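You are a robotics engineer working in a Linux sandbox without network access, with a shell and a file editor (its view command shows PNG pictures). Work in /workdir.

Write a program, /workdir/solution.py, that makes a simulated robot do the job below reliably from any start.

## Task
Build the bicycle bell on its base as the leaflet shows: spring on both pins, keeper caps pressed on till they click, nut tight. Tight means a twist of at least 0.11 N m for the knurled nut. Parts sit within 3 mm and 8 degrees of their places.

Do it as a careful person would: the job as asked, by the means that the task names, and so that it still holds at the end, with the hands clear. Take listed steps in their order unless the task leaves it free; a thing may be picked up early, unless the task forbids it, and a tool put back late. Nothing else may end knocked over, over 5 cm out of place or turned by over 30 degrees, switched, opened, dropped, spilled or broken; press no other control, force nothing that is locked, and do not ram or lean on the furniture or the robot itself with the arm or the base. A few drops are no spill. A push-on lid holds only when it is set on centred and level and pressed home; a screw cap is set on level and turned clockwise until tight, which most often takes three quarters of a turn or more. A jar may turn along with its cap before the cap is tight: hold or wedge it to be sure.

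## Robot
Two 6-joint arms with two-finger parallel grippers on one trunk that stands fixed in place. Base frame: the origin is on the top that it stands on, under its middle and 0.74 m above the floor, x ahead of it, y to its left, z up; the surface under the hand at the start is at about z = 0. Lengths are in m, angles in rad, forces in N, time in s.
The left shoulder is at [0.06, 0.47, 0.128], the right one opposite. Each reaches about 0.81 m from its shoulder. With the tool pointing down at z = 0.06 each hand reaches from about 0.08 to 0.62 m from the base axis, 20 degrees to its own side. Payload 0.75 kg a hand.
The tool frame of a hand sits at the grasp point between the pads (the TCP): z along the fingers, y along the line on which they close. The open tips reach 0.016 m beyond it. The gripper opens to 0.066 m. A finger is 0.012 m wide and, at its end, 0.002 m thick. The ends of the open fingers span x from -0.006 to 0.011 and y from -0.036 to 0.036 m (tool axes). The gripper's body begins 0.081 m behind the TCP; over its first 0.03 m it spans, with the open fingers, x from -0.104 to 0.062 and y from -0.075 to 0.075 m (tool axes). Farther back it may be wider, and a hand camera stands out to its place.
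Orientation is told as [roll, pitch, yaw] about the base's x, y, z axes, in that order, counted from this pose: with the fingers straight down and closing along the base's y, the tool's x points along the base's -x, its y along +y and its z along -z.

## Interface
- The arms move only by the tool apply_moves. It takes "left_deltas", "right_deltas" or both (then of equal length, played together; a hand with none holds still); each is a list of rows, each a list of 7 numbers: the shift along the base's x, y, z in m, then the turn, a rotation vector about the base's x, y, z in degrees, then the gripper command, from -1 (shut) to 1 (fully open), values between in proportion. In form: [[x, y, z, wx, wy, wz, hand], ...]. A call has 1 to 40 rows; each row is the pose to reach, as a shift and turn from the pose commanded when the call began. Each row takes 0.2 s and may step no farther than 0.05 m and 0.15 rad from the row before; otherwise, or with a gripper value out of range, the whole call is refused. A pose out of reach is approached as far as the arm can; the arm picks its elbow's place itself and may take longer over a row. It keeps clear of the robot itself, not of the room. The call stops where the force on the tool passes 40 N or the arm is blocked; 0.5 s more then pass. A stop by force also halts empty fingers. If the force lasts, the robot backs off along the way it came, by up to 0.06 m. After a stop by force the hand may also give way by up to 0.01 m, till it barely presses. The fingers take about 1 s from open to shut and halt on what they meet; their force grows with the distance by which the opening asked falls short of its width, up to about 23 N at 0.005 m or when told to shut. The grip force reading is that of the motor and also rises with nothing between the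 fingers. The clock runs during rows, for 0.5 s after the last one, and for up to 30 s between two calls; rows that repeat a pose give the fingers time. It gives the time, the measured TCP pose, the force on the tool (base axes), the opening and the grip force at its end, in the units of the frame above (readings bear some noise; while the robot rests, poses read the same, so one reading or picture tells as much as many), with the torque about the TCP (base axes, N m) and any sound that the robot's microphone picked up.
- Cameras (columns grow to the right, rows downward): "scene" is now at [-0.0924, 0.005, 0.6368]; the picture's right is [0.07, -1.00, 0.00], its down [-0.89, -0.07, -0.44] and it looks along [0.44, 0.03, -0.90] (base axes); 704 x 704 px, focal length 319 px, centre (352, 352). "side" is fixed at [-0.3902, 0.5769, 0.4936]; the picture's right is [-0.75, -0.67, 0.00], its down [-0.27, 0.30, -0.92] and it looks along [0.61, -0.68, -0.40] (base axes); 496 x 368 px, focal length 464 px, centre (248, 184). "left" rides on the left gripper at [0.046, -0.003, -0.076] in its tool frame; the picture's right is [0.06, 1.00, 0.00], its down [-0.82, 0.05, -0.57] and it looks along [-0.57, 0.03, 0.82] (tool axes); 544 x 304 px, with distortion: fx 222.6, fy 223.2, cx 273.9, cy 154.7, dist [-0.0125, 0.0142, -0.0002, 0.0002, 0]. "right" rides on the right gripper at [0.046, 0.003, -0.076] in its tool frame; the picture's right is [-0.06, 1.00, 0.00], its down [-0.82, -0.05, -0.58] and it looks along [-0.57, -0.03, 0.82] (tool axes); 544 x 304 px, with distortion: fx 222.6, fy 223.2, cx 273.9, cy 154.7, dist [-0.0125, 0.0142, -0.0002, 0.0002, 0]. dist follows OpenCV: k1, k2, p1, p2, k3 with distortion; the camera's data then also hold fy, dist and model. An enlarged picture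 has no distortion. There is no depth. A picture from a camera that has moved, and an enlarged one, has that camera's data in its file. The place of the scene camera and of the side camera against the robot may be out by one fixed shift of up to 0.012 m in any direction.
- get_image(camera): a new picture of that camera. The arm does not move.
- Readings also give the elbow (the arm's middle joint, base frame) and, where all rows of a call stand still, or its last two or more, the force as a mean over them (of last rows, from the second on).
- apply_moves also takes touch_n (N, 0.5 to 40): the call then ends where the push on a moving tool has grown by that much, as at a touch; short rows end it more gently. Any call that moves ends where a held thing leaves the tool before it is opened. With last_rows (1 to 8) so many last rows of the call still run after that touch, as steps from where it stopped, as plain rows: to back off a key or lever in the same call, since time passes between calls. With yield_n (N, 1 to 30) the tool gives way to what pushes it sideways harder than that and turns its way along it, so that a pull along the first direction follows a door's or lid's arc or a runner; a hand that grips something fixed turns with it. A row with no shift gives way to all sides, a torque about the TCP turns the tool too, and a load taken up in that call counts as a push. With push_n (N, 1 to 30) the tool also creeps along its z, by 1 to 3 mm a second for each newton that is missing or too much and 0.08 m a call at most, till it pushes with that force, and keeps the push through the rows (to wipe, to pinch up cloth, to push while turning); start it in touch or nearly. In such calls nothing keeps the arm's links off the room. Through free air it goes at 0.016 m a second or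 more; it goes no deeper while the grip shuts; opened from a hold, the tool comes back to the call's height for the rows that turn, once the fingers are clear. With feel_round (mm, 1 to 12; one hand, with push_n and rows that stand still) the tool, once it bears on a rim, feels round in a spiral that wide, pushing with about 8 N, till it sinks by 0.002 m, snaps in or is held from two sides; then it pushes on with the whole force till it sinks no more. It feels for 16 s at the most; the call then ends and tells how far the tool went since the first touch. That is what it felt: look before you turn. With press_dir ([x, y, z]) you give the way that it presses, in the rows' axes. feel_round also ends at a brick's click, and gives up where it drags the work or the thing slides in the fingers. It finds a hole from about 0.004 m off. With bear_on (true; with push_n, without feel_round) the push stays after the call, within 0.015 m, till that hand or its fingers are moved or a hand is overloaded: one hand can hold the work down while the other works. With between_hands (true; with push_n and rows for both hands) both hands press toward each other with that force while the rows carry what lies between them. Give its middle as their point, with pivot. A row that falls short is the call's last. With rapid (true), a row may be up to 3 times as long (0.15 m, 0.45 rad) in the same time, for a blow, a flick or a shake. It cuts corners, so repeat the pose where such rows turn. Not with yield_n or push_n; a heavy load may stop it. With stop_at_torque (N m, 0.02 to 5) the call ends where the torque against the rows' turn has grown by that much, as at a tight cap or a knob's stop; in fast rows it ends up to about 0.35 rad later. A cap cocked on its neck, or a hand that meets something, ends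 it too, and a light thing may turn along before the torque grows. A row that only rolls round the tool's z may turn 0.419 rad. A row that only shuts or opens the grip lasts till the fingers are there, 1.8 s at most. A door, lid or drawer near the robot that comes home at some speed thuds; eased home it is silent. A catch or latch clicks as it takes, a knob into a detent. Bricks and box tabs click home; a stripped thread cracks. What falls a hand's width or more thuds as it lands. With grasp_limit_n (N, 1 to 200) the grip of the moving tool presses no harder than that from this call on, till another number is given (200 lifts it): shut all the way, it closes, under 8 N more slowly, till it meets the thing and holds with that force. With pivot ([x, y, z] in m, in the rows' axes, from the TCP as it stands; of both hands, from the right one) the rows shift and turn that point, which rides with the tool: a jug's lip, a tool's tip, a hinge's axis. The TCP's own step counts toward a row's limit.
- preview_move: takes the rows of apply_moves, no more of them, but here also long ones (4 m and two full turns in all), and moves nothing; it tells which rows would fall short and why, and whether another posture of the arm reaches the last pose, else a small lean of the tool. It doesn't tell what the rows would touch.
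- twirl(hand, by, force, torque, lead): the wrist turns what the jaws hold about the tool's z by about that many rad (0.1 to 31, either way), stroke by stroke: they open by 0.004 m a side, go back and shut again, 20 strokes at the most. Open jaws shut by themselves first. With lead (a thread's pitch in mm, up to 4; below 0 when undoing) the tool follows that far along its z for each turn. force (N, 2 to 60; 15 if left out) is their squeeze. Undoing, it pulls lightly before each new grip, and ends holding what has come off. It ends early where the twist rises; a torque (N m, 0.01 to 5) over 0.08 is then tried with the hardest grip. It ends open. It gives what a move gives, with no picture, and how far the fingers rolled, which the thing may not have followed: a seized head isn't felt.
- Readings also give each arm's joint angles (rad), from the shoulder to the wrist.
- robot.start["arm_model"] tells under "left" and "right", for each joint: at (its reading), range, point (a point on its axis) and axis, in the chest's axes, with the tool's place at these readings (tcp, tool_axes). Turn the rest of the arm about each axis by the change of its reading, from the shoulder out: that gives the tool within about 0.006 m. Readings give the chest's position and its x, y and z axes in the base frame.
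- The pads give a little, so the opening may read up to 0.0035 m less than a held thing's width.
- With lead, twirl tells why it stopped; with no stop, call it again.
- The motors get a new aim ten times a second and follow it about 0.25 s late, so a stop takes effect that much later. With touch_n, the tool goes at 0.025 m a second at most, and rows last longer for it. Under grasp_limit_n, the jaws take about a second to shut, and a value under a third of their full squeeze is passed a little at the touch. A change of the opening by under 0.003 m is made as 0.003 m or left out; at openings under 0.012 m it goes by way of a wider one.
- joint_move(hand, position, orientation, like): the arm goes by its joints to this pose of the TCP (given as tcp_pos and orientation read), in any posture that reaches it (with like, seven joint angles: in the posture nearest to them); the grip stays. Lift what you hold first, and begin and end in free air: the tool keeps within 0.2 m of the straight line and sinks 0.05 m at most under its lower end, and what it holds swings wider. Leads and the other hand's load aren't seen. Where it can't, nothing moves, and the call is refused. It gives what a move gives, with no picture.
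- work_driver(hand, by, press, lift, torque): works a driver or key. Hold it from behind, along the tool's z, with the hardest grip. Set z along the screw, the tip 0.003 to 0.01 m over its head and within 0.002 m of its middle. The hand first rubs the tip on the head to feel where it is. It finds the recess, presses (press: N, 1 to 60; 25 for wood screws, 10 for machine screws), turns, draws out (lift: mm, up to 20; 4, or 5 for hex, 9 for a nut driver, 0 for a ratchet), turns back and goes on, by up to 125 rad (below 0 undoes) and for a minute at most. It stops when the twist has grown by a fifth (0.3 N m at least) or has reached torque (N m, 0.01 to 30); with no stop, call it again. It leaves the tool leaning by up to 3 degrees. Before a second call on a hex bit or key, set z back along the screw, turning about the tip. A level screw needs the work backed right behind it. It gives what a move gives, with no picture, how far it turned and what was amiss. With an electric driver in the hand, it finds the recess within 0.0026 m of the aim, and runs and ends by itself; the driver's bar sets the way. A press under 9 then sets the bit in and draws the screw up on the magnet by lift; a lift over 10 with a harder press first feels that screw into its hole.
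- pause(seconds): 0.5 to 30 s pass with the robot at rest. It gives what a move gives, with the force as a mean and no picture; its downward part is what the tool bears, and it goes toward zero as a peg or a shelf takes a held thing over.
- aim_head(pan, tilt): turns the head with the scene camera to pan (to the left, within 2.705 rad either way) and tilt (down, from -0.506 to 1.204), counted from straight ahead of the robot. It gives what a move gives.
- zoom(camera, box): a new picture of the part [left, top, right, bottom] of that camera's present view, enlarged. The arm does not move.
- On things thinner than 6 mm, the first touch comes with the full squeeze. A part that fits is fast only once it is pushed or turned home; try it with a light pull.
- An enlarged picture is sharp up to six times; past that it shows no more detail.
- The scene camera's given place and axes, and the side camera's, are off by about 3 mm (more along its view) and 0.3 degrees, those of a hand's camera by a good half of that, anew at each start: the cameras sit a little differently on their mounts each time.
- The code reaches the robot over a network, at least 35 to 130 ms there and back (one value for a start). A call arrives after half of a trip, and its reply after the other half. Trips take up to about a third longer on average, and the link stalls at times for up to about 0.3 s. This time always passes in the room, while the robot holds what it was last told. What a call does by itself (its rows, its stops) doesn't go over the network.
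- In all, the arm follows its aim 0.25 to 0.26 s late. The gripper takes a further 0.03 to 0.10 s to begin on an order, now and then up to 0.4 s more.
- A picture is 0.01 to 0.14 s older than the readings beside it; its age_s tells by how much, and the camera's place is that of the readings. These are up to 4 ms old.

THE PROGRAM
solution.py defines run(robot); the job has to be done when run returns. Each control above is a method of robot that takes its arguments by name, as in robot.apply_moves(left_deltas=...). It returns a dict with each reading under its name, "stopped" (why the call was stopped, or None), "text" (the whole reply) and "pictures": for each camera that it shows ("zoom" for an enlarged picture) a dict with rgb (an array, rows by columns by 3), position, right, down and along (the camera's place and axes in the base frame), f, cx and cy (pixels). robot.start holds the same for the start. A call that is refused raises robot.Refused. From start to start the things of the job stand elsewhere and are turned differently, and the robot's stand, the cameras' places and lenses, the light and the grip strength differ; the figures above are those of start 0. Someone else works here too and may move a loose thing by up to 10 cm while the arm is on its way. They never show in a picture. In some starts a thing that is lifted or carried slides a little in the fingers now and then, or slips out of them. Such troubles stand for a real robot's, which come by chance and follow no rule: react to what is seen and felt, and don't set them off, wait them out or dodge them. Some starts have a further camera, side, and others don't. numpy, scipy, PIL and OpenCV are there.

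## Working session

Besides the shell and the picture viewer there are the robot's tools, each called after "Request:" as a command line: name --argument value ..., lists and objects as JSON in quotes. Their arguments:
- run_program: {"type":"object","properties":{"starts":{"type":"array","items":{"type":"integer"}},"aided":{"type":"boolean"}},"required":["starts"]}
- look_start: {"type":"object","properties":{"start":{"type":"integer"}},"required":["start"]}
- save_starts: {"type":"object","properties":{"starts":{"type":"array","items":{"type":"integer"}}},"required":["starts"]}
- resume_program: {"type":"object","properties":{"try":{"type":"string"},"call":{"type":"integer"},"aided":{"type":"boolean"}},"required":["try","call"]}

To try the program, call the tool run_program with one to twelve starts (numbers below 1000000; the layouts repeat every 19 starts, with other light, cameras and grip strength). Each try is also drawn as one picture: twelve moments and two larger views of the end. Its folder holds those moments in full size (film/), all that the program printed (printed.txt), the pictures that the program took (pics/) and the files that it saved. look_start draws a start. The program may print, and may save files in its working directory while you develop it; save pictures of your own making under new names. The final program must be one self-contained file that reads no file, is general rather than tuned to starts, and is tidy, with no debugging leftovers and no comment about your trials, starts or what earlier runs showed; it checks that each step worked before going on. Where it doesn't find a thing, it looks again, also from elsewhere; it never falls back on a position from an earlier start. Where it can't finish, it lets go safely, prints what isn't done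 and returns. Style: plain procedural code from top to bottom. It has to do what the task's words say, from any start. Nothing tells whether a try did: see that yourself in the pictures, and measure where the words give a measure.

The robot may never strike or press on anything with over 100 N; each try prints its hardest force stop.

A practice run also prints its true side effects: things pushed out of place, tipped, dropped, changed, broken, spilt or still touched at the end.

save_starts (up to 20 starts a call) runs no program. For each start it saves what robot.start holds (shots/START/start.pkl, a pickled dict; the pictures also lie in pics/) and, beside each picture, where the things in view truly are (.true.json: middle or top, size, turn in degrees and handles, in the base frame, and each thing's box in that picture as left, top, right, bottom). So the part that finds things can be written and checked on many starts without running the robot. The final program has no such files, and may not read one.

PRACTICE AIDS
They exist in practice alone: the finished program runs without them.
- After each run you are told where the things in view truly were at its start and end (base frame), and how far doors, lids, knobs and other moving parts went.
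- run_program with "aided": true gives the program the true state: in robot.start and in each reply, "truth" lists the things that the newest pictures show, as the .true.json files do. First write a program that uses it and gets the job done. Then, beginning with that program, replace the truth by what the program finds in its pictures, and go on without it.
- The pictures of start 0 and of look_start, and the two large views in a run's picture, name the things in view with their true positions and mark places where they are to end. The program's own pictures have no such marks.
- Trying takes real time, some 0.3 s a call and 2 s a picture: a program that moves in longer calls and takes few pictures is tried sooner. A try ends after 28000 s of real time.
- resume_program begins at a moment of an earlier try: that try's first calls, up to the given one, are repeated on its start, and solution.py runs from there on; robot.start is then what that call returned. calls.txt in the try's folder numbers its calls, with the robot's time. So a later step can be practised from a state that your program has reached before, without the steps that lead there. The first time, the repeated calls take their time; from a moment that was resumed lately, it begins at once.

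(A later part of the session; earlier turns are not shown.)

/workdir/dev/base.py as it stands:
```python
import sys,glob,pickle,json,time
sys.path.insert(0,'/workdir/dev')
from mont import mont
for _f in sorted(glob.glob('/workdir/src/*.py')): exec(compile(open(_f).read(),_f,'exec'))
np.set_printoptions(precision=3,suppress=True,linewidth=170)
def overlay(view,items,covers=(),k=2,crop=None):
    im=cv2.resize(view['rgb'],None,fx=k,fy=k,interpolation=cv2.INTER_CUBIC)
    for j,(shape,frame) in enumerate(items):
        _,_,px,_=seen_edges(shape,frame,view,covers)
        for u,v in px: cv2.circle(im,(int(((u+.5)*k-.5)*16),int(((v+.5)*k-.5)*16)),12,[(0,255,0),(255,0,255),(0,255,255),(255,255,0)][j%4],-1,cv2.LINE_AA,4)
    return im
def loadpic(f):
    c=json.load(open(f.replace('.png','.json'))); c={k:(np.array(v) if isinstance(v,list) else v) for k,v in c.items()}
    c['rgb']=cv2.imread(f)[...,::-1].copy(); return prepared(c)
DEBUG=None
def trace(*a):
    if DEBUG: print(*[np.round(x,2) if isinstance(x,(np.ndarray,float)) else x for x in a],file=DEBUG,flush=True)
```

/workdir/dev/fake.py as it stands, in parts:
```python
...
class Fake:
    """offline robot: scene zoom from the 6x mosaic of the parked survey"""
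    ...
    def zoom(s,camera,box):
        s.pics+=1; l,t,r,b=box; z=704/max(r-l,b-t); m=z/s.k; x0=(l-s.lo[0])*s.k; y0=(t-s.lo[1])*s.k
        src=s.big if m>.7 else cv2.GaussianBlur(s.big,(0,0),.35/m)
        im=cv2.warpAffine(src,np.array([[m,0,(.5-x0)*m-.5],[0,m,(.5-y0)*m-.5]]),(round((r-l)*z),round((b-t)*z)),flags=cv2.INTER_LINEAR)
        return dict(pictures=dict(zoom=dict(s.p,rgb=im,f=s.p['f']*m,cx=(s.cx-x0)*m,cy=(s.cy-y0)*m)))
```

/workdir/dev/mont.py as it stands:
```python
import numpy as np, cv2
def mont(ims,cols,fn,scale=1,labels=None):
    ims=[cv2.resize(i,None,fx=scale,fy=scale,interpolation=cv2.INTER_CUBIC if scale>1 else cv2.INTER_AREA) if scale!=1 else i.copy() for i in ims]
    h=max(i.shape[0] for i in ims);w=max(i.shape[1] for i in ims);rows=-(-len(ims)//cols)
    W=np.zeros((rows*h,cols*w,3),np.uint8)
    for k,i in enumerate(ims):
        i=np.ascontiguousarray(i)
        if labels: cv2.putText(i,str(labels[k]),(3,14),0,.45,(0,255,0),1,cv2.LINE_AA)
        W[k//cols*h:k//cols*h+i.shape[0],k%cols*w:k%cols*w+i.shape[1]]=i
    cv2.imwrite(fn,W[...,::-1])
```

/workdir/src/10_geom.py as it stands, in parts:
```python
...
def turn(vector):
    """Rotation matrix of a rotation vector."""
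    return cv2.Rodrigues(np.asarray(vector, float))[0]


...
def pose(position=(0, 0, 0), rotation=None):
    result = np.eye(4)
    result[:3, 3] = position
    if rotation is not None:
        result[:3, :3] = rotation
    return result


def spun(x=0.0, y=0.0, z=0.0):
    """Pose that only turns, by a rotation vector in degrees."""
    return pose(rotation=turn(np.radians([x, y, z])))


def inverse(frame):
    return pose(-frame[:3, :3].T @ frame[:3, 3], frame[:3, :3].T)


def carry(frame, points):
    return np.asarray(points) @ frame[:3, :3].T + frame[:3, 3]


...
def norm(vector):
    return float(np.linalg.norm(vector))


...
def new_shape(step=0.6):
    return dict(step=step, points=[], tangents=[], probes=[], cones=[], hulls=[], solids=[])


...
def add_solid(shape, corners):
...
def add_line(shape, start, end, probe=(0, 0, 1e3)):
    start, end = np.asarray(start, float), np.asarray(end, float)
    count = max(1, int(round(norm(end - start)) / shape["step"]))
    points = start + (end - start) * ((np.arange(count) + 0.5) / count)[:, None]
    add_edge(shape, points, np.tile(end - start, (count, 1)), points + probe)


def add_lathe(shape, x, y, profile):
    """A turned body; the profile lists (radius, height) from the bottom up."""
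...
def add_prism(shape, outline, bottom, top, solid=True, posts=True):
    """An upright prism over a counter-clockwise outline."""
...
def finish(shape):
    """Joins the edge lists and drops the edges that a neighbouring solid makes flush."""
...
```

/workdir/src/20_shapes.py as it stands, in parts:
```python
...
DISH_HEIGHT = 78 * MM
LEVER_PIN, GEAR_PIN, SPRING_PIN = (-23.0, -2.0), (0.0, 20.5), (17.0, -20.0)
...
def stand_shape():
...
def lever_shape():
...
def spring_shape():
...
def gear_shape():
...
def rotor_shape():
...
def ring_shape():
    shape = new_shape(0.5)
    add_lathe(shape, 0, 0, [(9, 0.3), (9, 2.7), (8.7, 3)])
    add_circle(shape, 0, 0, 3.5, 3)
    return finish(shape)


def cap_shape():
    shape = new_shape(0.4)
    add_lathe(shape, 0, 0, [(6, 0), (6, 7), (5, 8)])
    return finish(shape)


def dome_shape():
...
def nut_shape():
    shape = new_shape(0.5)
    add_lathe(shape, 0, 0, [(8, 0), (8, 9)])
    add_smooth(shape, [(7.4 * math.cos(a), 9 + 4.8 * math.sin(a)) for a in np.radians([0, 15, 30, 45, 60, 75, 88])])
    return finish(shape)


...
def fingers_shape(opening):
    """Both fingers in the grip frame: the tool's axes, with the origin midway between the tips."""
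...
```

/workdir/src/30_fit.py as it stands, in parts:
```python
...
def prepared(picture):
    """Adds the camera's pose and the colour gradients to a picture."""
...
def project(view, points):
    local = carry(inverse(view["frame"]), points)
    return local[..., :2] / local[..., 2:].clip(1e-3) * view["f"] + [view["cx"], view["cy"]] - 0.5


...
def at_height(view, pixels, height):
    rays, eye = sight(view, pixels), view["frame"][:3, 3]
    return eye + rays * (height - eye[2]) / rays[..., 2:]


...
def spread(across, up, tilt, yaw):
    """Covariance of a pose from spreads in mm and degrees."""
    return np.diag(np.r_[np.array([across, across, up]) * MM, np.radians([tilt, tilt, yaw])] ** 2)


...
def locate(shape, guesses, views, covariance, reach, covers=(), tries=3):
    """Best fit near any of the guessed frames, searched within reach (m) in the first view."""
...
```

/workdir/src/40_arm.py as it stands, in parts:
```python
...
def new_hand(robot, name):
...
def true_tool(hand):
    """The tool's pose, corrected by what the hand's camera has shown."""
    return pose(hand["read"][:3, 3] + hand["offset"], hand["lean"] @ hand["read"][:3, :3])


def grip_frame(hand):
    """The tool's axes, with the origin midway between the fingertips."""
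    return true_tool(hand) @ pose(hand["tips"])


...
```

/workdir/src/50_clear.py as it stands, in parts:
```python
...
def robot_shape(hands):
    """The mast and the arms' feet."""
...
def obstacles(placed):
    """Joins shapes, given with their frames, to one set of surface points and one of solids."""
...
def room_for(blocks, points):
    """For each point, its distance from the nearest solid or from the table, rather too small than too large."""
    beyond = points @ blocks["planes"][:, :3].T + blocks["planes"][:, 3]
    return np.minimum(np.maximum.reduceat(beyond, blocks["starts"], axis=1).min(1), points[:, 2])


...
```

View /workdir/pics/a.png

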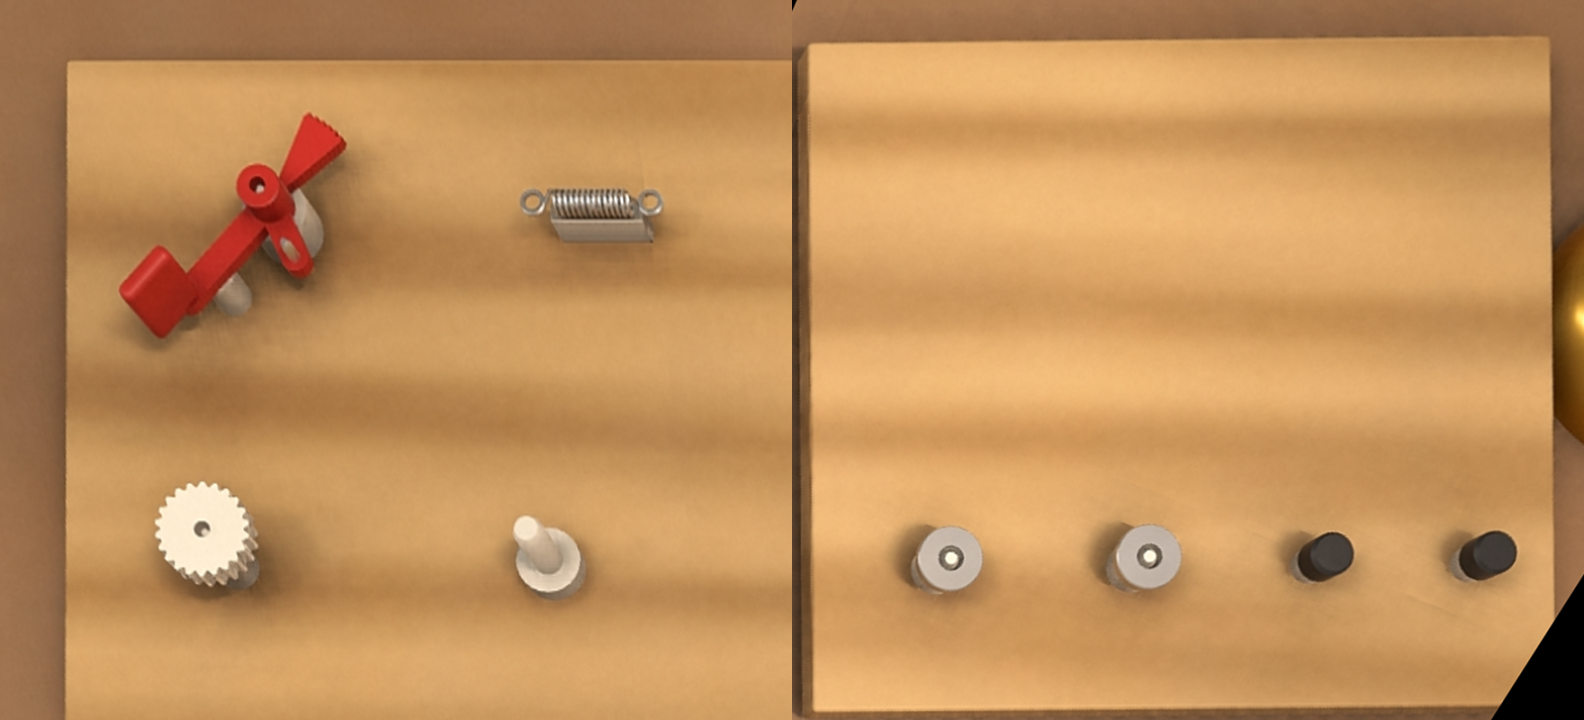

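View /workdir/pics/b.png

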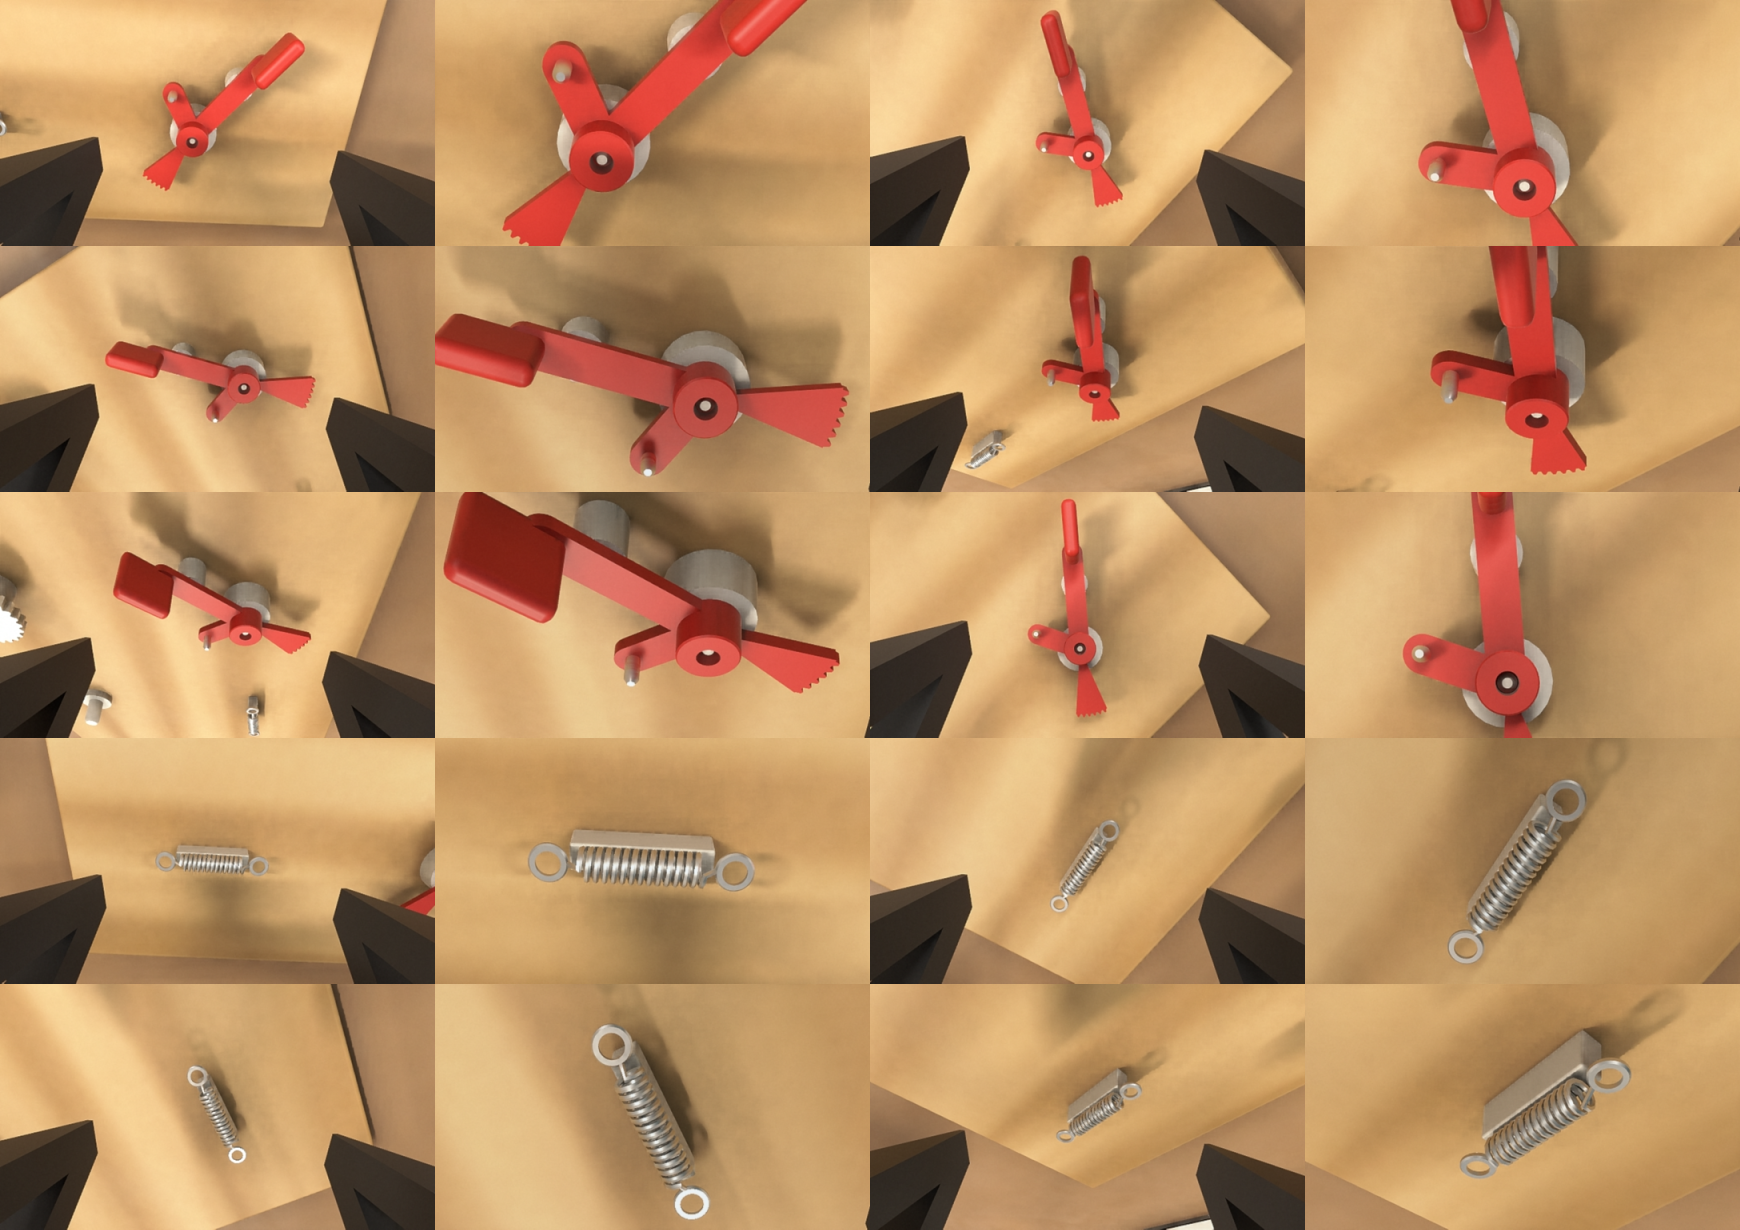

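```bash
cd /workdir; cat >> src/20_shapes.py <<'E'


BOARD_TOP = 14 * MM


def board_shape(pegs):
    shape = new_shape(3.0)
    add_prism(shape, box(-105, 105, -95, 95), 0, BOARD_TOP / MM, posts=False)
    for x, y, radius, top in pegs:
        add_lathe(shape, x, y, [(radius, BOARD_TOP / MM), (radius, top)])
    shape["pegs"] = np.array(pegs)[:, [0, 1, 3]] * MM
    return finish(shape)


def gear_board_shape():
    rests = [(x, 45, 2.0, 22) for x in range(38, 63, 4)]
    return board_shape([(-40, 45, 8.5, 23), (-57, 26, 4.5, 23), (-55, -50, 8, 23), (35, -50, 9, 19), (35, -50, 4, 32)] + rests)


def dome_board_shape():
    return board_shape([(-70, -55, 7.5, 23), (-15, -55, 7.5, 23), (35, -55, 5, 20), (80, -55, 5, 20)])


def leaflet_shape():
    """A wedge, with the origin in the middle of its front foot and x pointing into it."""
    shape = new_shape(10)
    add_line(shape, [0, -210, 1], [0, 210, 1])
    add_solid(shape, [[x, y, z] for x, z in ((0, 0), (195, 0), (195, 270), (180, 270)) for y in (-210, 210)])
    return finish(shape)


def new_part(name, shape, colour, seat, width, band, floor, entry, rest=None, period=0):
    """A part, with its place in the bell's frame and its way of being held (all in mm).

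    The fingers close on the width around the height band, with their tips no lower than floor.
    Its bore meets the pin at the height entry above the seat. rest is its place on a board.
    period is the turn after which it looks the same, or 0 if it is round."""
    corners = np.concatenate([solid["corners"] for solid in shape["solids"]])
    middle = (corners.min(0) + corners.max(0)) / 2
    return dict(name=name, shape=shape, colour=colour, seat=pose(np.array(seat) * MM), width=width * MM,
                band=band * MM, floor=floor * MM, entry=entry * MM, rest=rest, period=period, corners=corners,
                middle=middle, radius=np.linalg.norm(corners - middle, axis=1).max(),
                frame=None, level=False, built=False)


def parts_in_order():
    return [
        new_part("thumb lever", lever_shape(), "red", (*LEVER_PIN, 0), 12, 6.3, 3.4, 9.2, (0, -40, 45, 23), 360),
        new_part("return spring", spring_shape(), "grey", (0.6, -18.7, 3.1), 5.6, 0, -2.1, 5.8, (0, 50, 45, 25), 180),
        new_part("step gear", gear_shape(), "grey", (*GEAR_PIN, 0), 25.5, 6.3, 3.6, 9.2, (0, -55, -50, 23), 360 / 22),
        new_part("rotor", rotor_shape(), "blue", (0, 0, 0), 14, 21, 15.5, 52, None, 180),
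        new_part("first ring", ring_shape(), "grey", (-21, 0, 13.5), 18, 1.5, -1.5, 9.5, (1, -70, -55, 23)),
        new_part("second ring", ring_shape(), "grey", (21, 0, 13.5), 18, 1.5, -1.5, 9.5, (1, -15, -55, 23)),
        new_part("first cap", cap_shape(), "grey", (-21, 0, 17.5), 12, 4.5, 1.5, 5.5, (1, 35, -55, 20)),
        new_part("second cap", cap_shape(), "grey", (21, 0, 17.5), 12, 4.5, 1.5, 5.5, (1, 80, -55, 20)),
        new_part("dome", dome_shape(), "gold", (0, 0, 8), 24, 30.5, 27, 19),
        new_part("nut", nut_shape(), "grey", (0, 0, 43), 16, 5, 1.5, 9)]
E
cat > src/60_see.py <<'E'

# ---------------------------------------------------------------- finding things

WORK_AREA = np.array([[-0.06, -0.52], [0.56, 0.52]])


def lens_of(picture, tool=np.eye(4)):
    """A camera's lens, and its place on the tool or in the room."""
    return dict(mount=inverse(tool) @ prepared(picture)["frame"], f=picture["f"], cx=picture["cx"], cy=picture["cy"],
                size=np.array(picture["rgb"].shape[1::-1]), table=None)


def zoom_on(world, camera, points=None, spare=0.0):
    """An enlarged picture of the points and so much (m) around them, or the whole picture."""
    lens, hand = world["lenses"][camera], world["hands"].get(camera)
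    mend = true_tool(hand) @ inverse(hand["read"]) if hand else pose(world["shift"])
    frame, size = mend @ (hand["read"] if hand else np.eye(4)) @ lens["mount"], lens["size"]
    low, high = np.zeros(2), size
    if points is not None:
        pixels = project(dict(lens, frame=frame), points).reshape(-1, 2)
        extra = spare * lens["f"] / norm(np.reshape(points, (-1, 3)).mean(0) - frame[:3, 3])
        low, high = (pixels.min(0) - extra).clip(0, size), (pixels.max(0) + extra).clip(0, size)
        sides = np.maximum(high - low, size / 6)
        low = ((low + high - sides) / 2).clip(0, size - sides)
        high = low + sides
    view = prepared(world["robot"].zoom(camera=camera, box=np.r_[low, high].round().astype(int).tolist())["pictures"]["zoom"])
    view.update(frame=mend @ view["frame"], camera=camera)
    return view


def ground(view, height=0.0):
    """Where each pixel's line of sight meets a level plane, and whether that is in the work area."""
    pixels = np.stack(np.meshgrid(*map(np.arange, view["rgb"].shape[1::-1])), -1)
    points = at_height(view, pixels, height)
    inside = ((points[..., :2] > WORK_AREA[0]) & (points[..., :2] < WORK_AREA[1])).all(-1)
    return points, inside & ((points - view["frame"][:3, 3]) @ view["frame"][:3, 2] > 0)


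def silhouette(view, placed, grow=0.0):
    """Mask of the pixels that the shapes cover, grown by so much (m)."""
    mask = np.zeros(view["rgb"].shape[:2], np.uint8)
    for shape, frame in placed:
        for solid in shape["solids"]:
            points = carry(frame, solid["skin"] if solid["radius"] > 0.1 else solid["corners"])
            depths = carry(inverse(view["frame"]), points)[:, 2]
            if (depths > 0.02).sum() > 2:
                hull = cv2.convexHull(project(view, points[depths > 0.02]).clip(-9000, 9000).round().astype(np.int32))
                cv2.fillConvexPoly(mask, hull, 1)
                cv2.polylines(mask, [hull], True, 1, int(2 * grow * view["f"] / depths[depths > 0.02].mean()) + 1)
    return mask > 0


def tones(view):
    """Logarithms of red over green, of blue over green, and of the brightness."""
    logs = np.log(view["smooth"] + 4.0)
    return np.dstack([logs[..., 0] - logs[..., 1], logs[..., 2] - logs[..., 1], np.log(view["smooth"].mean(2) + 4.0)])


def learn_table(world, view):
    """Notes the table's colour in this camera; all other colours are told against it."""
    shades = tones(view)
    bare = ground(view)[1] & ~silhouette(view, standing(world)) & (shades[..., 0] > 0.1) & (shades[..., 2] > 3.8)
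    lens = world["lenses"][view["camera"]]
    if bare.mean() > 0.05 or lens["table"] is None:
        lens["table"] = np.median(shades[bare], axis=0) if bare.any() else world["lenses"]["scene"]["table"]


def colour_mask(world, view, colour):
    red, blue, light = np.moveaxis(tones(view) - world["lenses"][view["camera"]]["table"], -1, 0)
    if colour == "red":
        return red > 0.4
    if colour == "blue":
        return (red < -0.45) & (blue > 0.5)
    if colour == "gold":
        return (blue < -0.42) & (red < 0.3)
    if colour == "wood":
        return (red + blue < -0.12) & (blue > -0.4) & (blue < 0)
    grey = (blue - red > 0.24) & (blue - red < 0.95) & (blue > 0.06)
    return grey & (light > -0.1) if colour == "white" else grey


def blobs(mask, smoothing=0):
    """The pixels of each patch of the mask, largest first."""
    mask = mask.astype(np.uint8)
    if smoothing:
        mask = cv2.morphologyEx(mask, cv2.MORPH_OPEN, np.ones((smoothing, smoothing), np.uint8))
    _, labels, stats, _ = cv2.connectedComponentsWithStats(mask)
    order = [index for index in np.argsort(-stats[:, 4]) if index and stats[index, 4] > 5]
    return [np.argwhere(labels == index)[:, ::-1] for index in order[:30]]


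def area_of(view, pixels):
    return len(pixels) * (norm(at_height(view, pixels.mean(0), 0.01) - view["frame"][:3, 3]) / view["f"]) ** 2


def standing(world, but=None):
    """All that is known to stand on the table, as shapes with their frames."""
    held = [hand["held"] for hand in world["hands"].values()] + [but]
    return world["fixed"] + [(part["shape"], part["frame"]) for part in world["parts"]
                             if part["frame"] is not None and not any(part is other for other in held)]


def find_leaflet(world, view):
    points, inside = ground(view)
    for pixels in blobs(colour_mask(world, view, "white") & inside & (points[..., 0] > 0.15), 3)[:3]:
        hull = cv2.convexHull(at_height(view, pixels, 0)[:, :2].astype(np.float32))
        hull = cv2.approxPolyDP(hull, 0.008, True)[:, 0]
        feet = [(a, b) for a, b in zip(hull, np.roll(hull, 1, 0)) if 0.3 < norm(a - b) < 0.5]
        if feet:
            first, second = min(feet, key=lambda ends: norm(ends[0] + ends[1]))
            inward = np.cross(UP, [*(first - second), 0])
            inward *= np.sign(inward[:2] @ (first + second))
            return pose([*(first + second) / 2, 0], turn(UP * math.atan2(inward[1], inward[0])))
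    return None


def find_stand(world, view):
    """The bell's frame, sought around each blue patch that may be the stand's block."""
    shape, best = stand_shape(), (None, 0.0)
    for pixels in blobs(colour_mask(world, view, "blue") & ground(view)[1] & ~silhouette(view, world["fixed"]), 3)[:3]:
        block = at_height(view, pixels.mean(0), 0.055)
        close = zoom_on(world, view["camera"], block, 0.115)
        guesses = [pose([*block[:2], DISH_HEIGHT]) @ spun(z=yaw) @ pose([-0.062, 0, 0]) for yaw in range(0, 360, 6)]
        best = max(best, locate(shape, guesses, [close], spread(20, 8, 0.3, 4), 0.025)[:2], key=lambda item: item[1])
    trace('stand', best[1])
    return best[0] if best[1] > 0.35 else None


def find_boards(world, view):
    """The frames of the gear board and the dome board, told apart by where their pegs stand."""
    found, scores, shapes = [None, None], [0.3, 0.3], world["boards"]
    wood = colour_mask(world, view, "wood") & ground(view)[1] & ~silhouette(view, world["fixed"])
    bare = cv2.blur(wood.astype(np.float32), (3, 3))
    for pixels in blobs(wood, 5)[:4]:
        if area_of(view, pixels) < 0.012:
            break
        middle, _, angle = cv2.minAreaRect(at_height(view, pixels, BOARD_TOP)[:, :2].astype(np.float32))
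        close = zoom_on(world, view["camera"], [*middle, BOARD_TOP], 0.15)
        for index, shape in enumerate(shapes):
            for quarter in range(4):
                guess = pose([*middle, 0]) @ spun(z=angle + 90 * quarter)
                frame, match, _ = locate(shape, [guess], [close], spread(10, 1, 0.2, 2), 0.02, tries=1)
                spots = project(view, carry(frame, shape["pegs"][:4])).astype(np.float32)
                score = match * (1 - cv2.remap(bare, spots[None], None, cv2.INTER_LINEAR).mean())
                if score > scores[index]:
                    found[index], scores[index] = frame, score
    trace('boards', np.array(scores))
    return found


def support_under(world, view, pixel):
    """The height of the level surface that a line of sight meets first: a board, the stand's plate or the table."""
    blocks = obstacles(world["fixed"])
    for height in (BOARD_TOP, 6 * MM):
        if room_for(blocks, at_height(view, [pixel], height + 6 * MM) - 8 * MM * UP)[0] < 0:
            return height
    return 0.0


def lying_poses(part):
    """Turns in which the part may have come to rest."""
    if part["name"] == "dome":
        return [spun(z=yaw) @ spun(x=tilt) for tilt in (0, 18, 150) for yaw in range(0, 360 if tilt else 1, 45)]
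    if part["period"] < 90:
        return [spun(z=yaw) @ spun(x=tilt) for tilt in (0, 180, 90) for yaw in range(0, 360 if tilt == 90 else 1, 20)]
    rolls = (0, 45, -45, 90, -90) if part["name"] == "rotor" else (0, 180) if part["period"] == 360 else (0, 60, -60)
    return [spun(z=yaw) @ spun(x=roll) for roll in rolls for yaw in range(0, part["period"], 12)]


def covers_for(world, view, part):
    """What may hide a part in this view."""
    covers = [(shape, frame, MM) for shape, frame in world["fixed"] if shape is world["stand"]]
    hand = world["hands"].get(view["camera"])
    return covers + [(fingers_shape(hand["opening"]), grip_frame(hand), 1.5 * MM)] if hand else covers


def likeness(world, view, part, frame, match, covers):
    """How well a fit is borne out: by its edges, by its colour, and by other colours around it."""
    seen = ~silhouette(view, [cover[:2] for cover in covers if cover[0] is not world["stand"]], MM)
    inside = silhouette(view, [(part["shape"], frame)]) & seen
    if inside.sum() < 20 or match == 0:
        return 0.0
    colour = colour_mask(world, view, part["colour"])
    around = silhouette(view, [(part["shape"], frame)], 3 * MM) & ~silhouette(view, [(part["shape"], frame)], MM) & seen
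    return match * min(1, 0.3 + colour[inside].mean()) * (1 - 0.3 * colour[around].sum() / max(1, around.sum()))


def identify(world, part, view, pixel):
    """Fits the part, in any way it may lie, to what shows at a pixel. Gives its frame and the likeness."""
    floor = support_under(world, view, pixel)
    close = zoom_on(world, view["camera"], at_height(view, pixel, floor + 0.01), part["radius"] + 0.015)
    guesses = []
    for turned in lying_poses(part):
        rise = -carry(turned, part["corners"] - part["middle"])[:, 2].min()
        guesses.append(pose(at_height(view, pixel, floor + rise)) @ turned @ pose(-part["middle"]))
    covers, reach = covers_for(world, close, part), 0.004 + 0.5 * part["radius"]
    frame, match, _ = locate(part["shape"], guesses, [close], spread(10, 4, 12, 12), reach, covers, 6)
    return frame, likeness(world, close, part, frame, match, covers)


def seek_in(world, part, view):
    """The best fit of a part among the patches of its colour that nothing known accounts for."""
    mask = colour_mask(world, view, part["colour"]) & ground(view, 0.01)[1]
    known = standing(world, part)
    if view["camera"] in world["hands"]:
        known += [cover[:2] for cover in covers_for(world, view, part)[-1:]]
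    if part["colour"] == "grey":
        mask &= ~silhouette(view, [item for item in known if "pegs" not in item[0]], 3 * MM)
    else:
        mask &= ~silhouette(view, [item for item in known if item[0] is world["leaflet"]], 5 * MM)
    mask &= ~silhouette(view, [(dict(solids=shape["solids"][1:]), frame) for shape, frame in known if "pegs" in shape], 3 * MM)
    best = None, 0.0
    for pixels in blobs(cv2.morphologyEx(mask.astype(np.uint8), cv2.MORPH_CLOSE, np.ones((3, 3), np.uint8))):
        if 0.15 < area_of(view, pixels) / part["radius"] ** 2 < 5:
            fit = identify(world, part, view, pixels.mean(0))
            trace('  seek', part['name'], at_height(view, pixels.mean(0), .01) * 1e3, area_of(view, pixels) / part["radius"] ** 2, fit[1])
            best = max(best, fit, key=lambda item: item[1])
    return best
E
cat > /tmp/t.py <<'E'
exec(open('/workdir/dev/base.py').read())
from fake import Fake
ims=[]
for n in (1,7,9,12,17,18,3,8):
    r=Fake(n); H={k:new_hand(r,k) for k in('left','right')}
    w=dict(robot=r,hands=H,lenses=dict(scene=lens_of(r.scene)),shift=np.zeros(3),fixed=[(robot_shape(H.values()),np.eye(4))],parts=[])
    v=zoom_on(w,'scene',[[x,y,0] for x in WORK_AREA[:,0] for y in WORK_AREA[:,1]]); learn_table(w,v); print(n,w['lenses']['scene']['table'],v['f'],v['rgb'].shape)
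    im=v['rgb']//3
    for c,k in(('wood',(120,90,0)),('grey',(150,150,150)),('white',(255,255,255)),('red',(255,0,0)),('blue',(0,80,255)),('gold',(255,255,0))): im[colour_mask(w,v,c)]=k
    im[silhouette(v,w['fixed']),1]=200
    ims.append(im)
mont(ims,2,'pics/a.png',1.3)
E
python /tmp/t.py
```

```text
1 [ 0.301 -0.351  4.889] 401.9922178988326 (316, 704, 3)
7 [ 0.361 -0.402  4.582] 402.0488222698073 (317, 704, 3)
9 [ 0.264 -0.334  4.659] 401.6481774960381 (315, 704, 3)
12 [ 0.312 -0.345  4.874] 401.5569358178054 (315, 704, 3)
17 [ 0.279 -0.352  4.733] 401.89090909090913 (316, 704, 3)
18 [ 0.293 -0.389  4.856] 401.5723183391003 (315, 704, 3)
3 [ 0.326 -0.336  4.717] 402.051827242525 (316, 704, 3)
8 [ 0.275 -0.318  4.859] 401.3248407643312 (314, 704, 3)
```

View /workdir/pics/a.png

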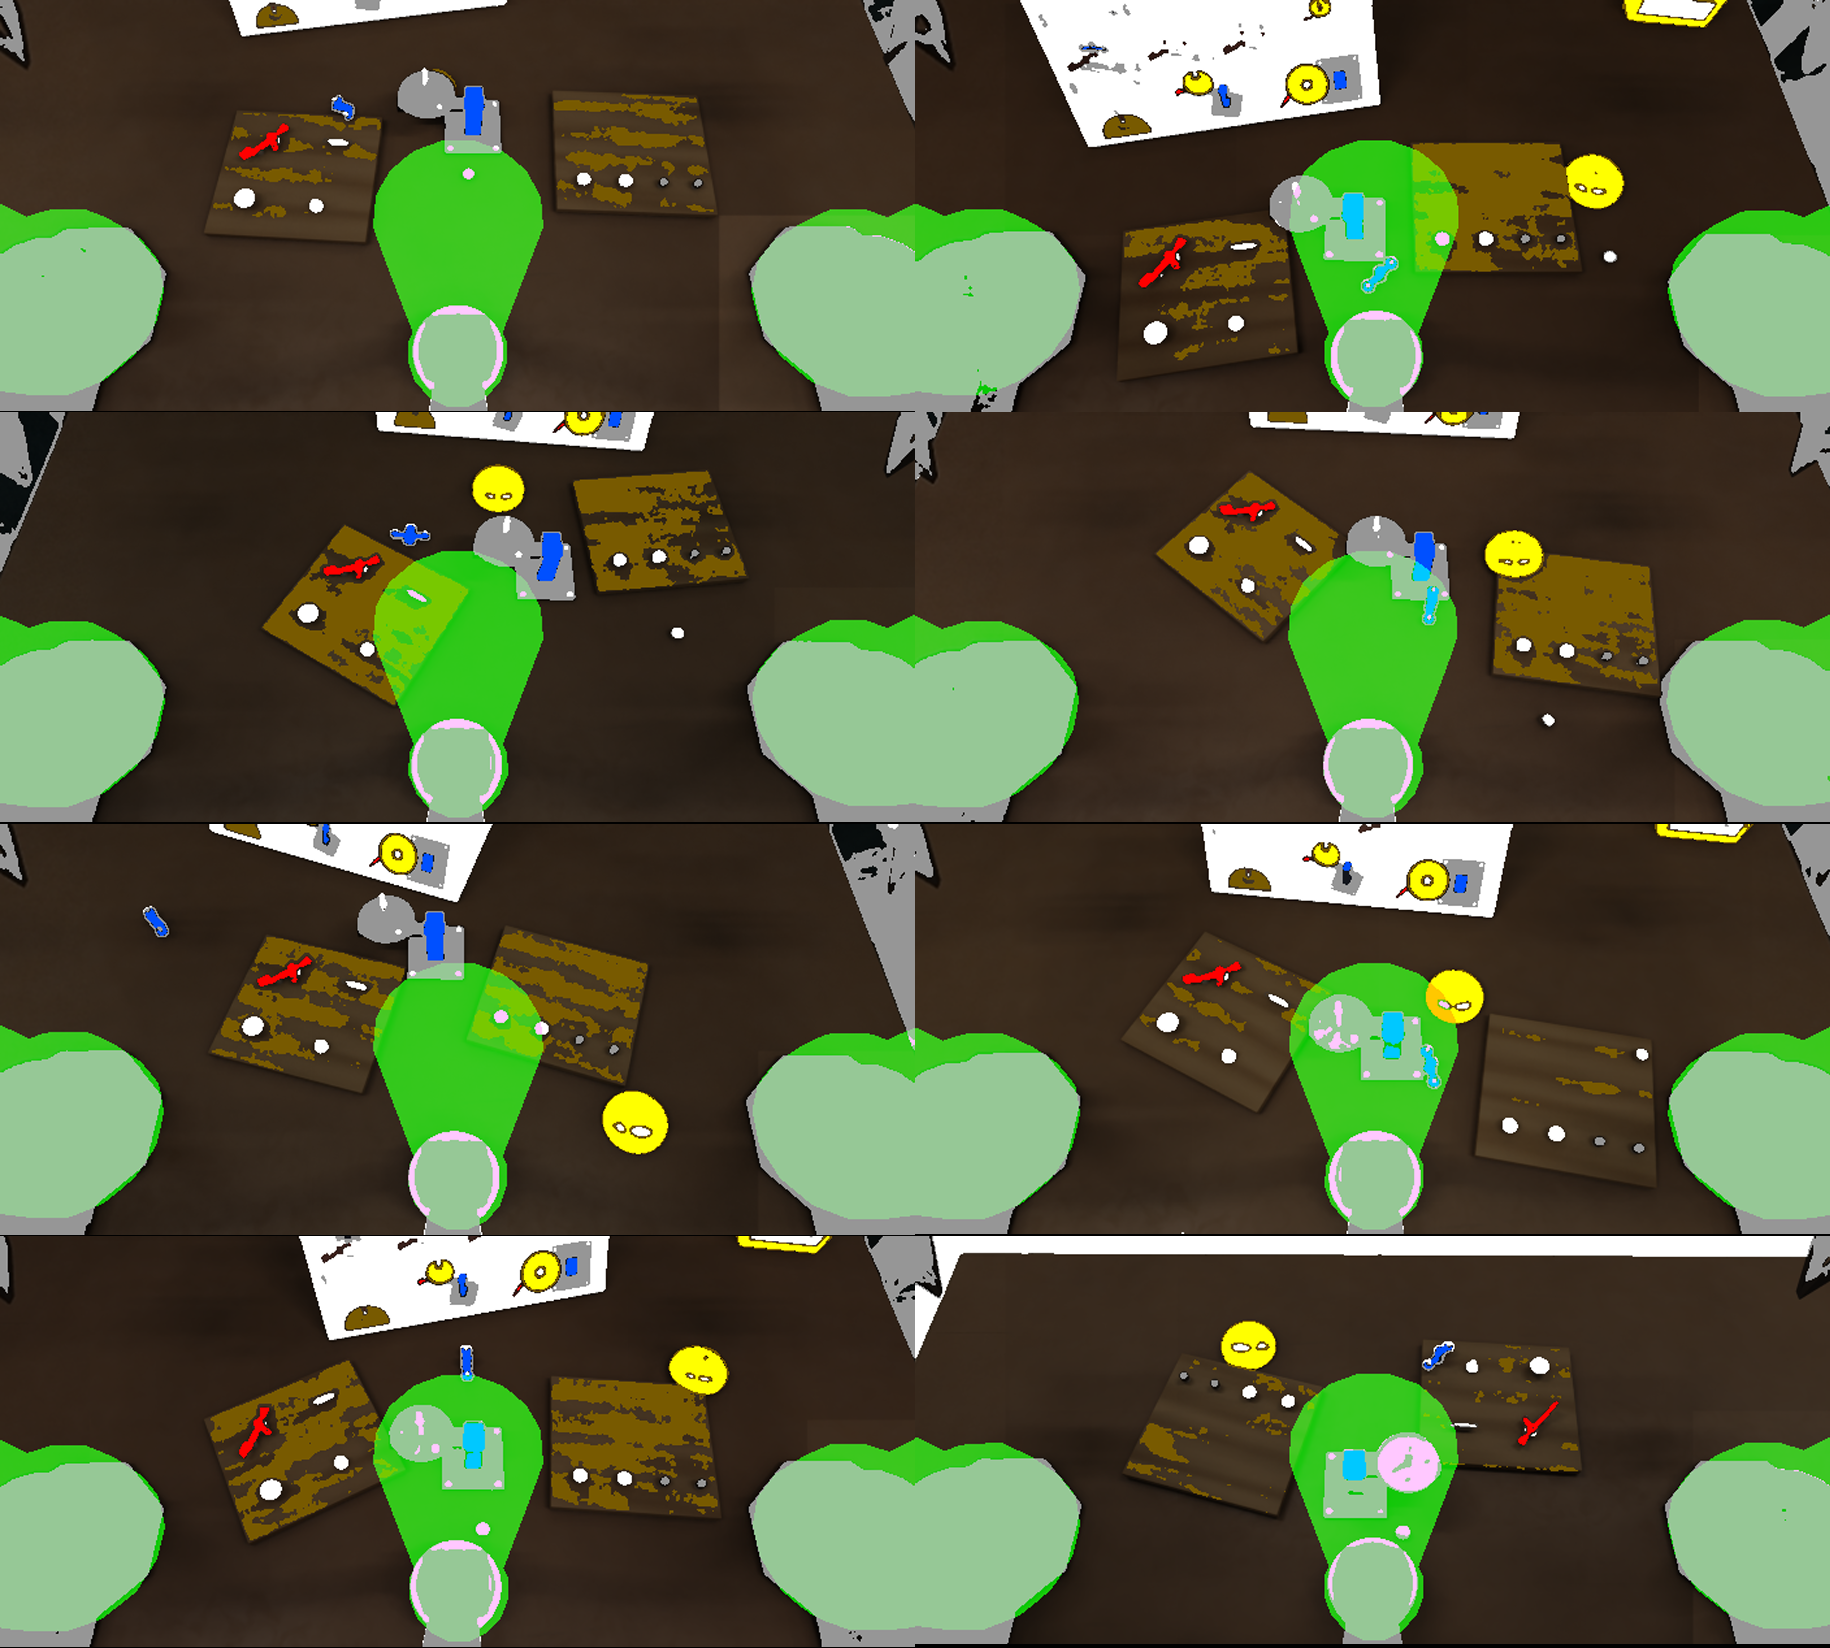

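```bash
cd /workdir; cat > /tmp/t.py <<'E'
exec(open('/workdir/dev/base.py').read())
ims=[]
for n in (0,3,8,12):
    v=loadpic(f'shots/{n}/pics/000_side.png'); im=cv2.resize(v['rgb'],None,fx=1.7,fy=1.7,interpolation=cv2.INTER_CUBIC)
    for x in(-.15,-.1,-.05,0,.05):
        for z in np.arange(0,.5,.05):
            cv2.circle(im,tuple(((project(v,np.array([x,0,z]))+.5)*1.7).astype(int).tolist()),2,(0,255,0) if x else (255,0,0),-1)
    ims.append(im)
mont(ims,2,'pics/a.png')
E
python /tmp/t.py
```

```text
(no output)
```

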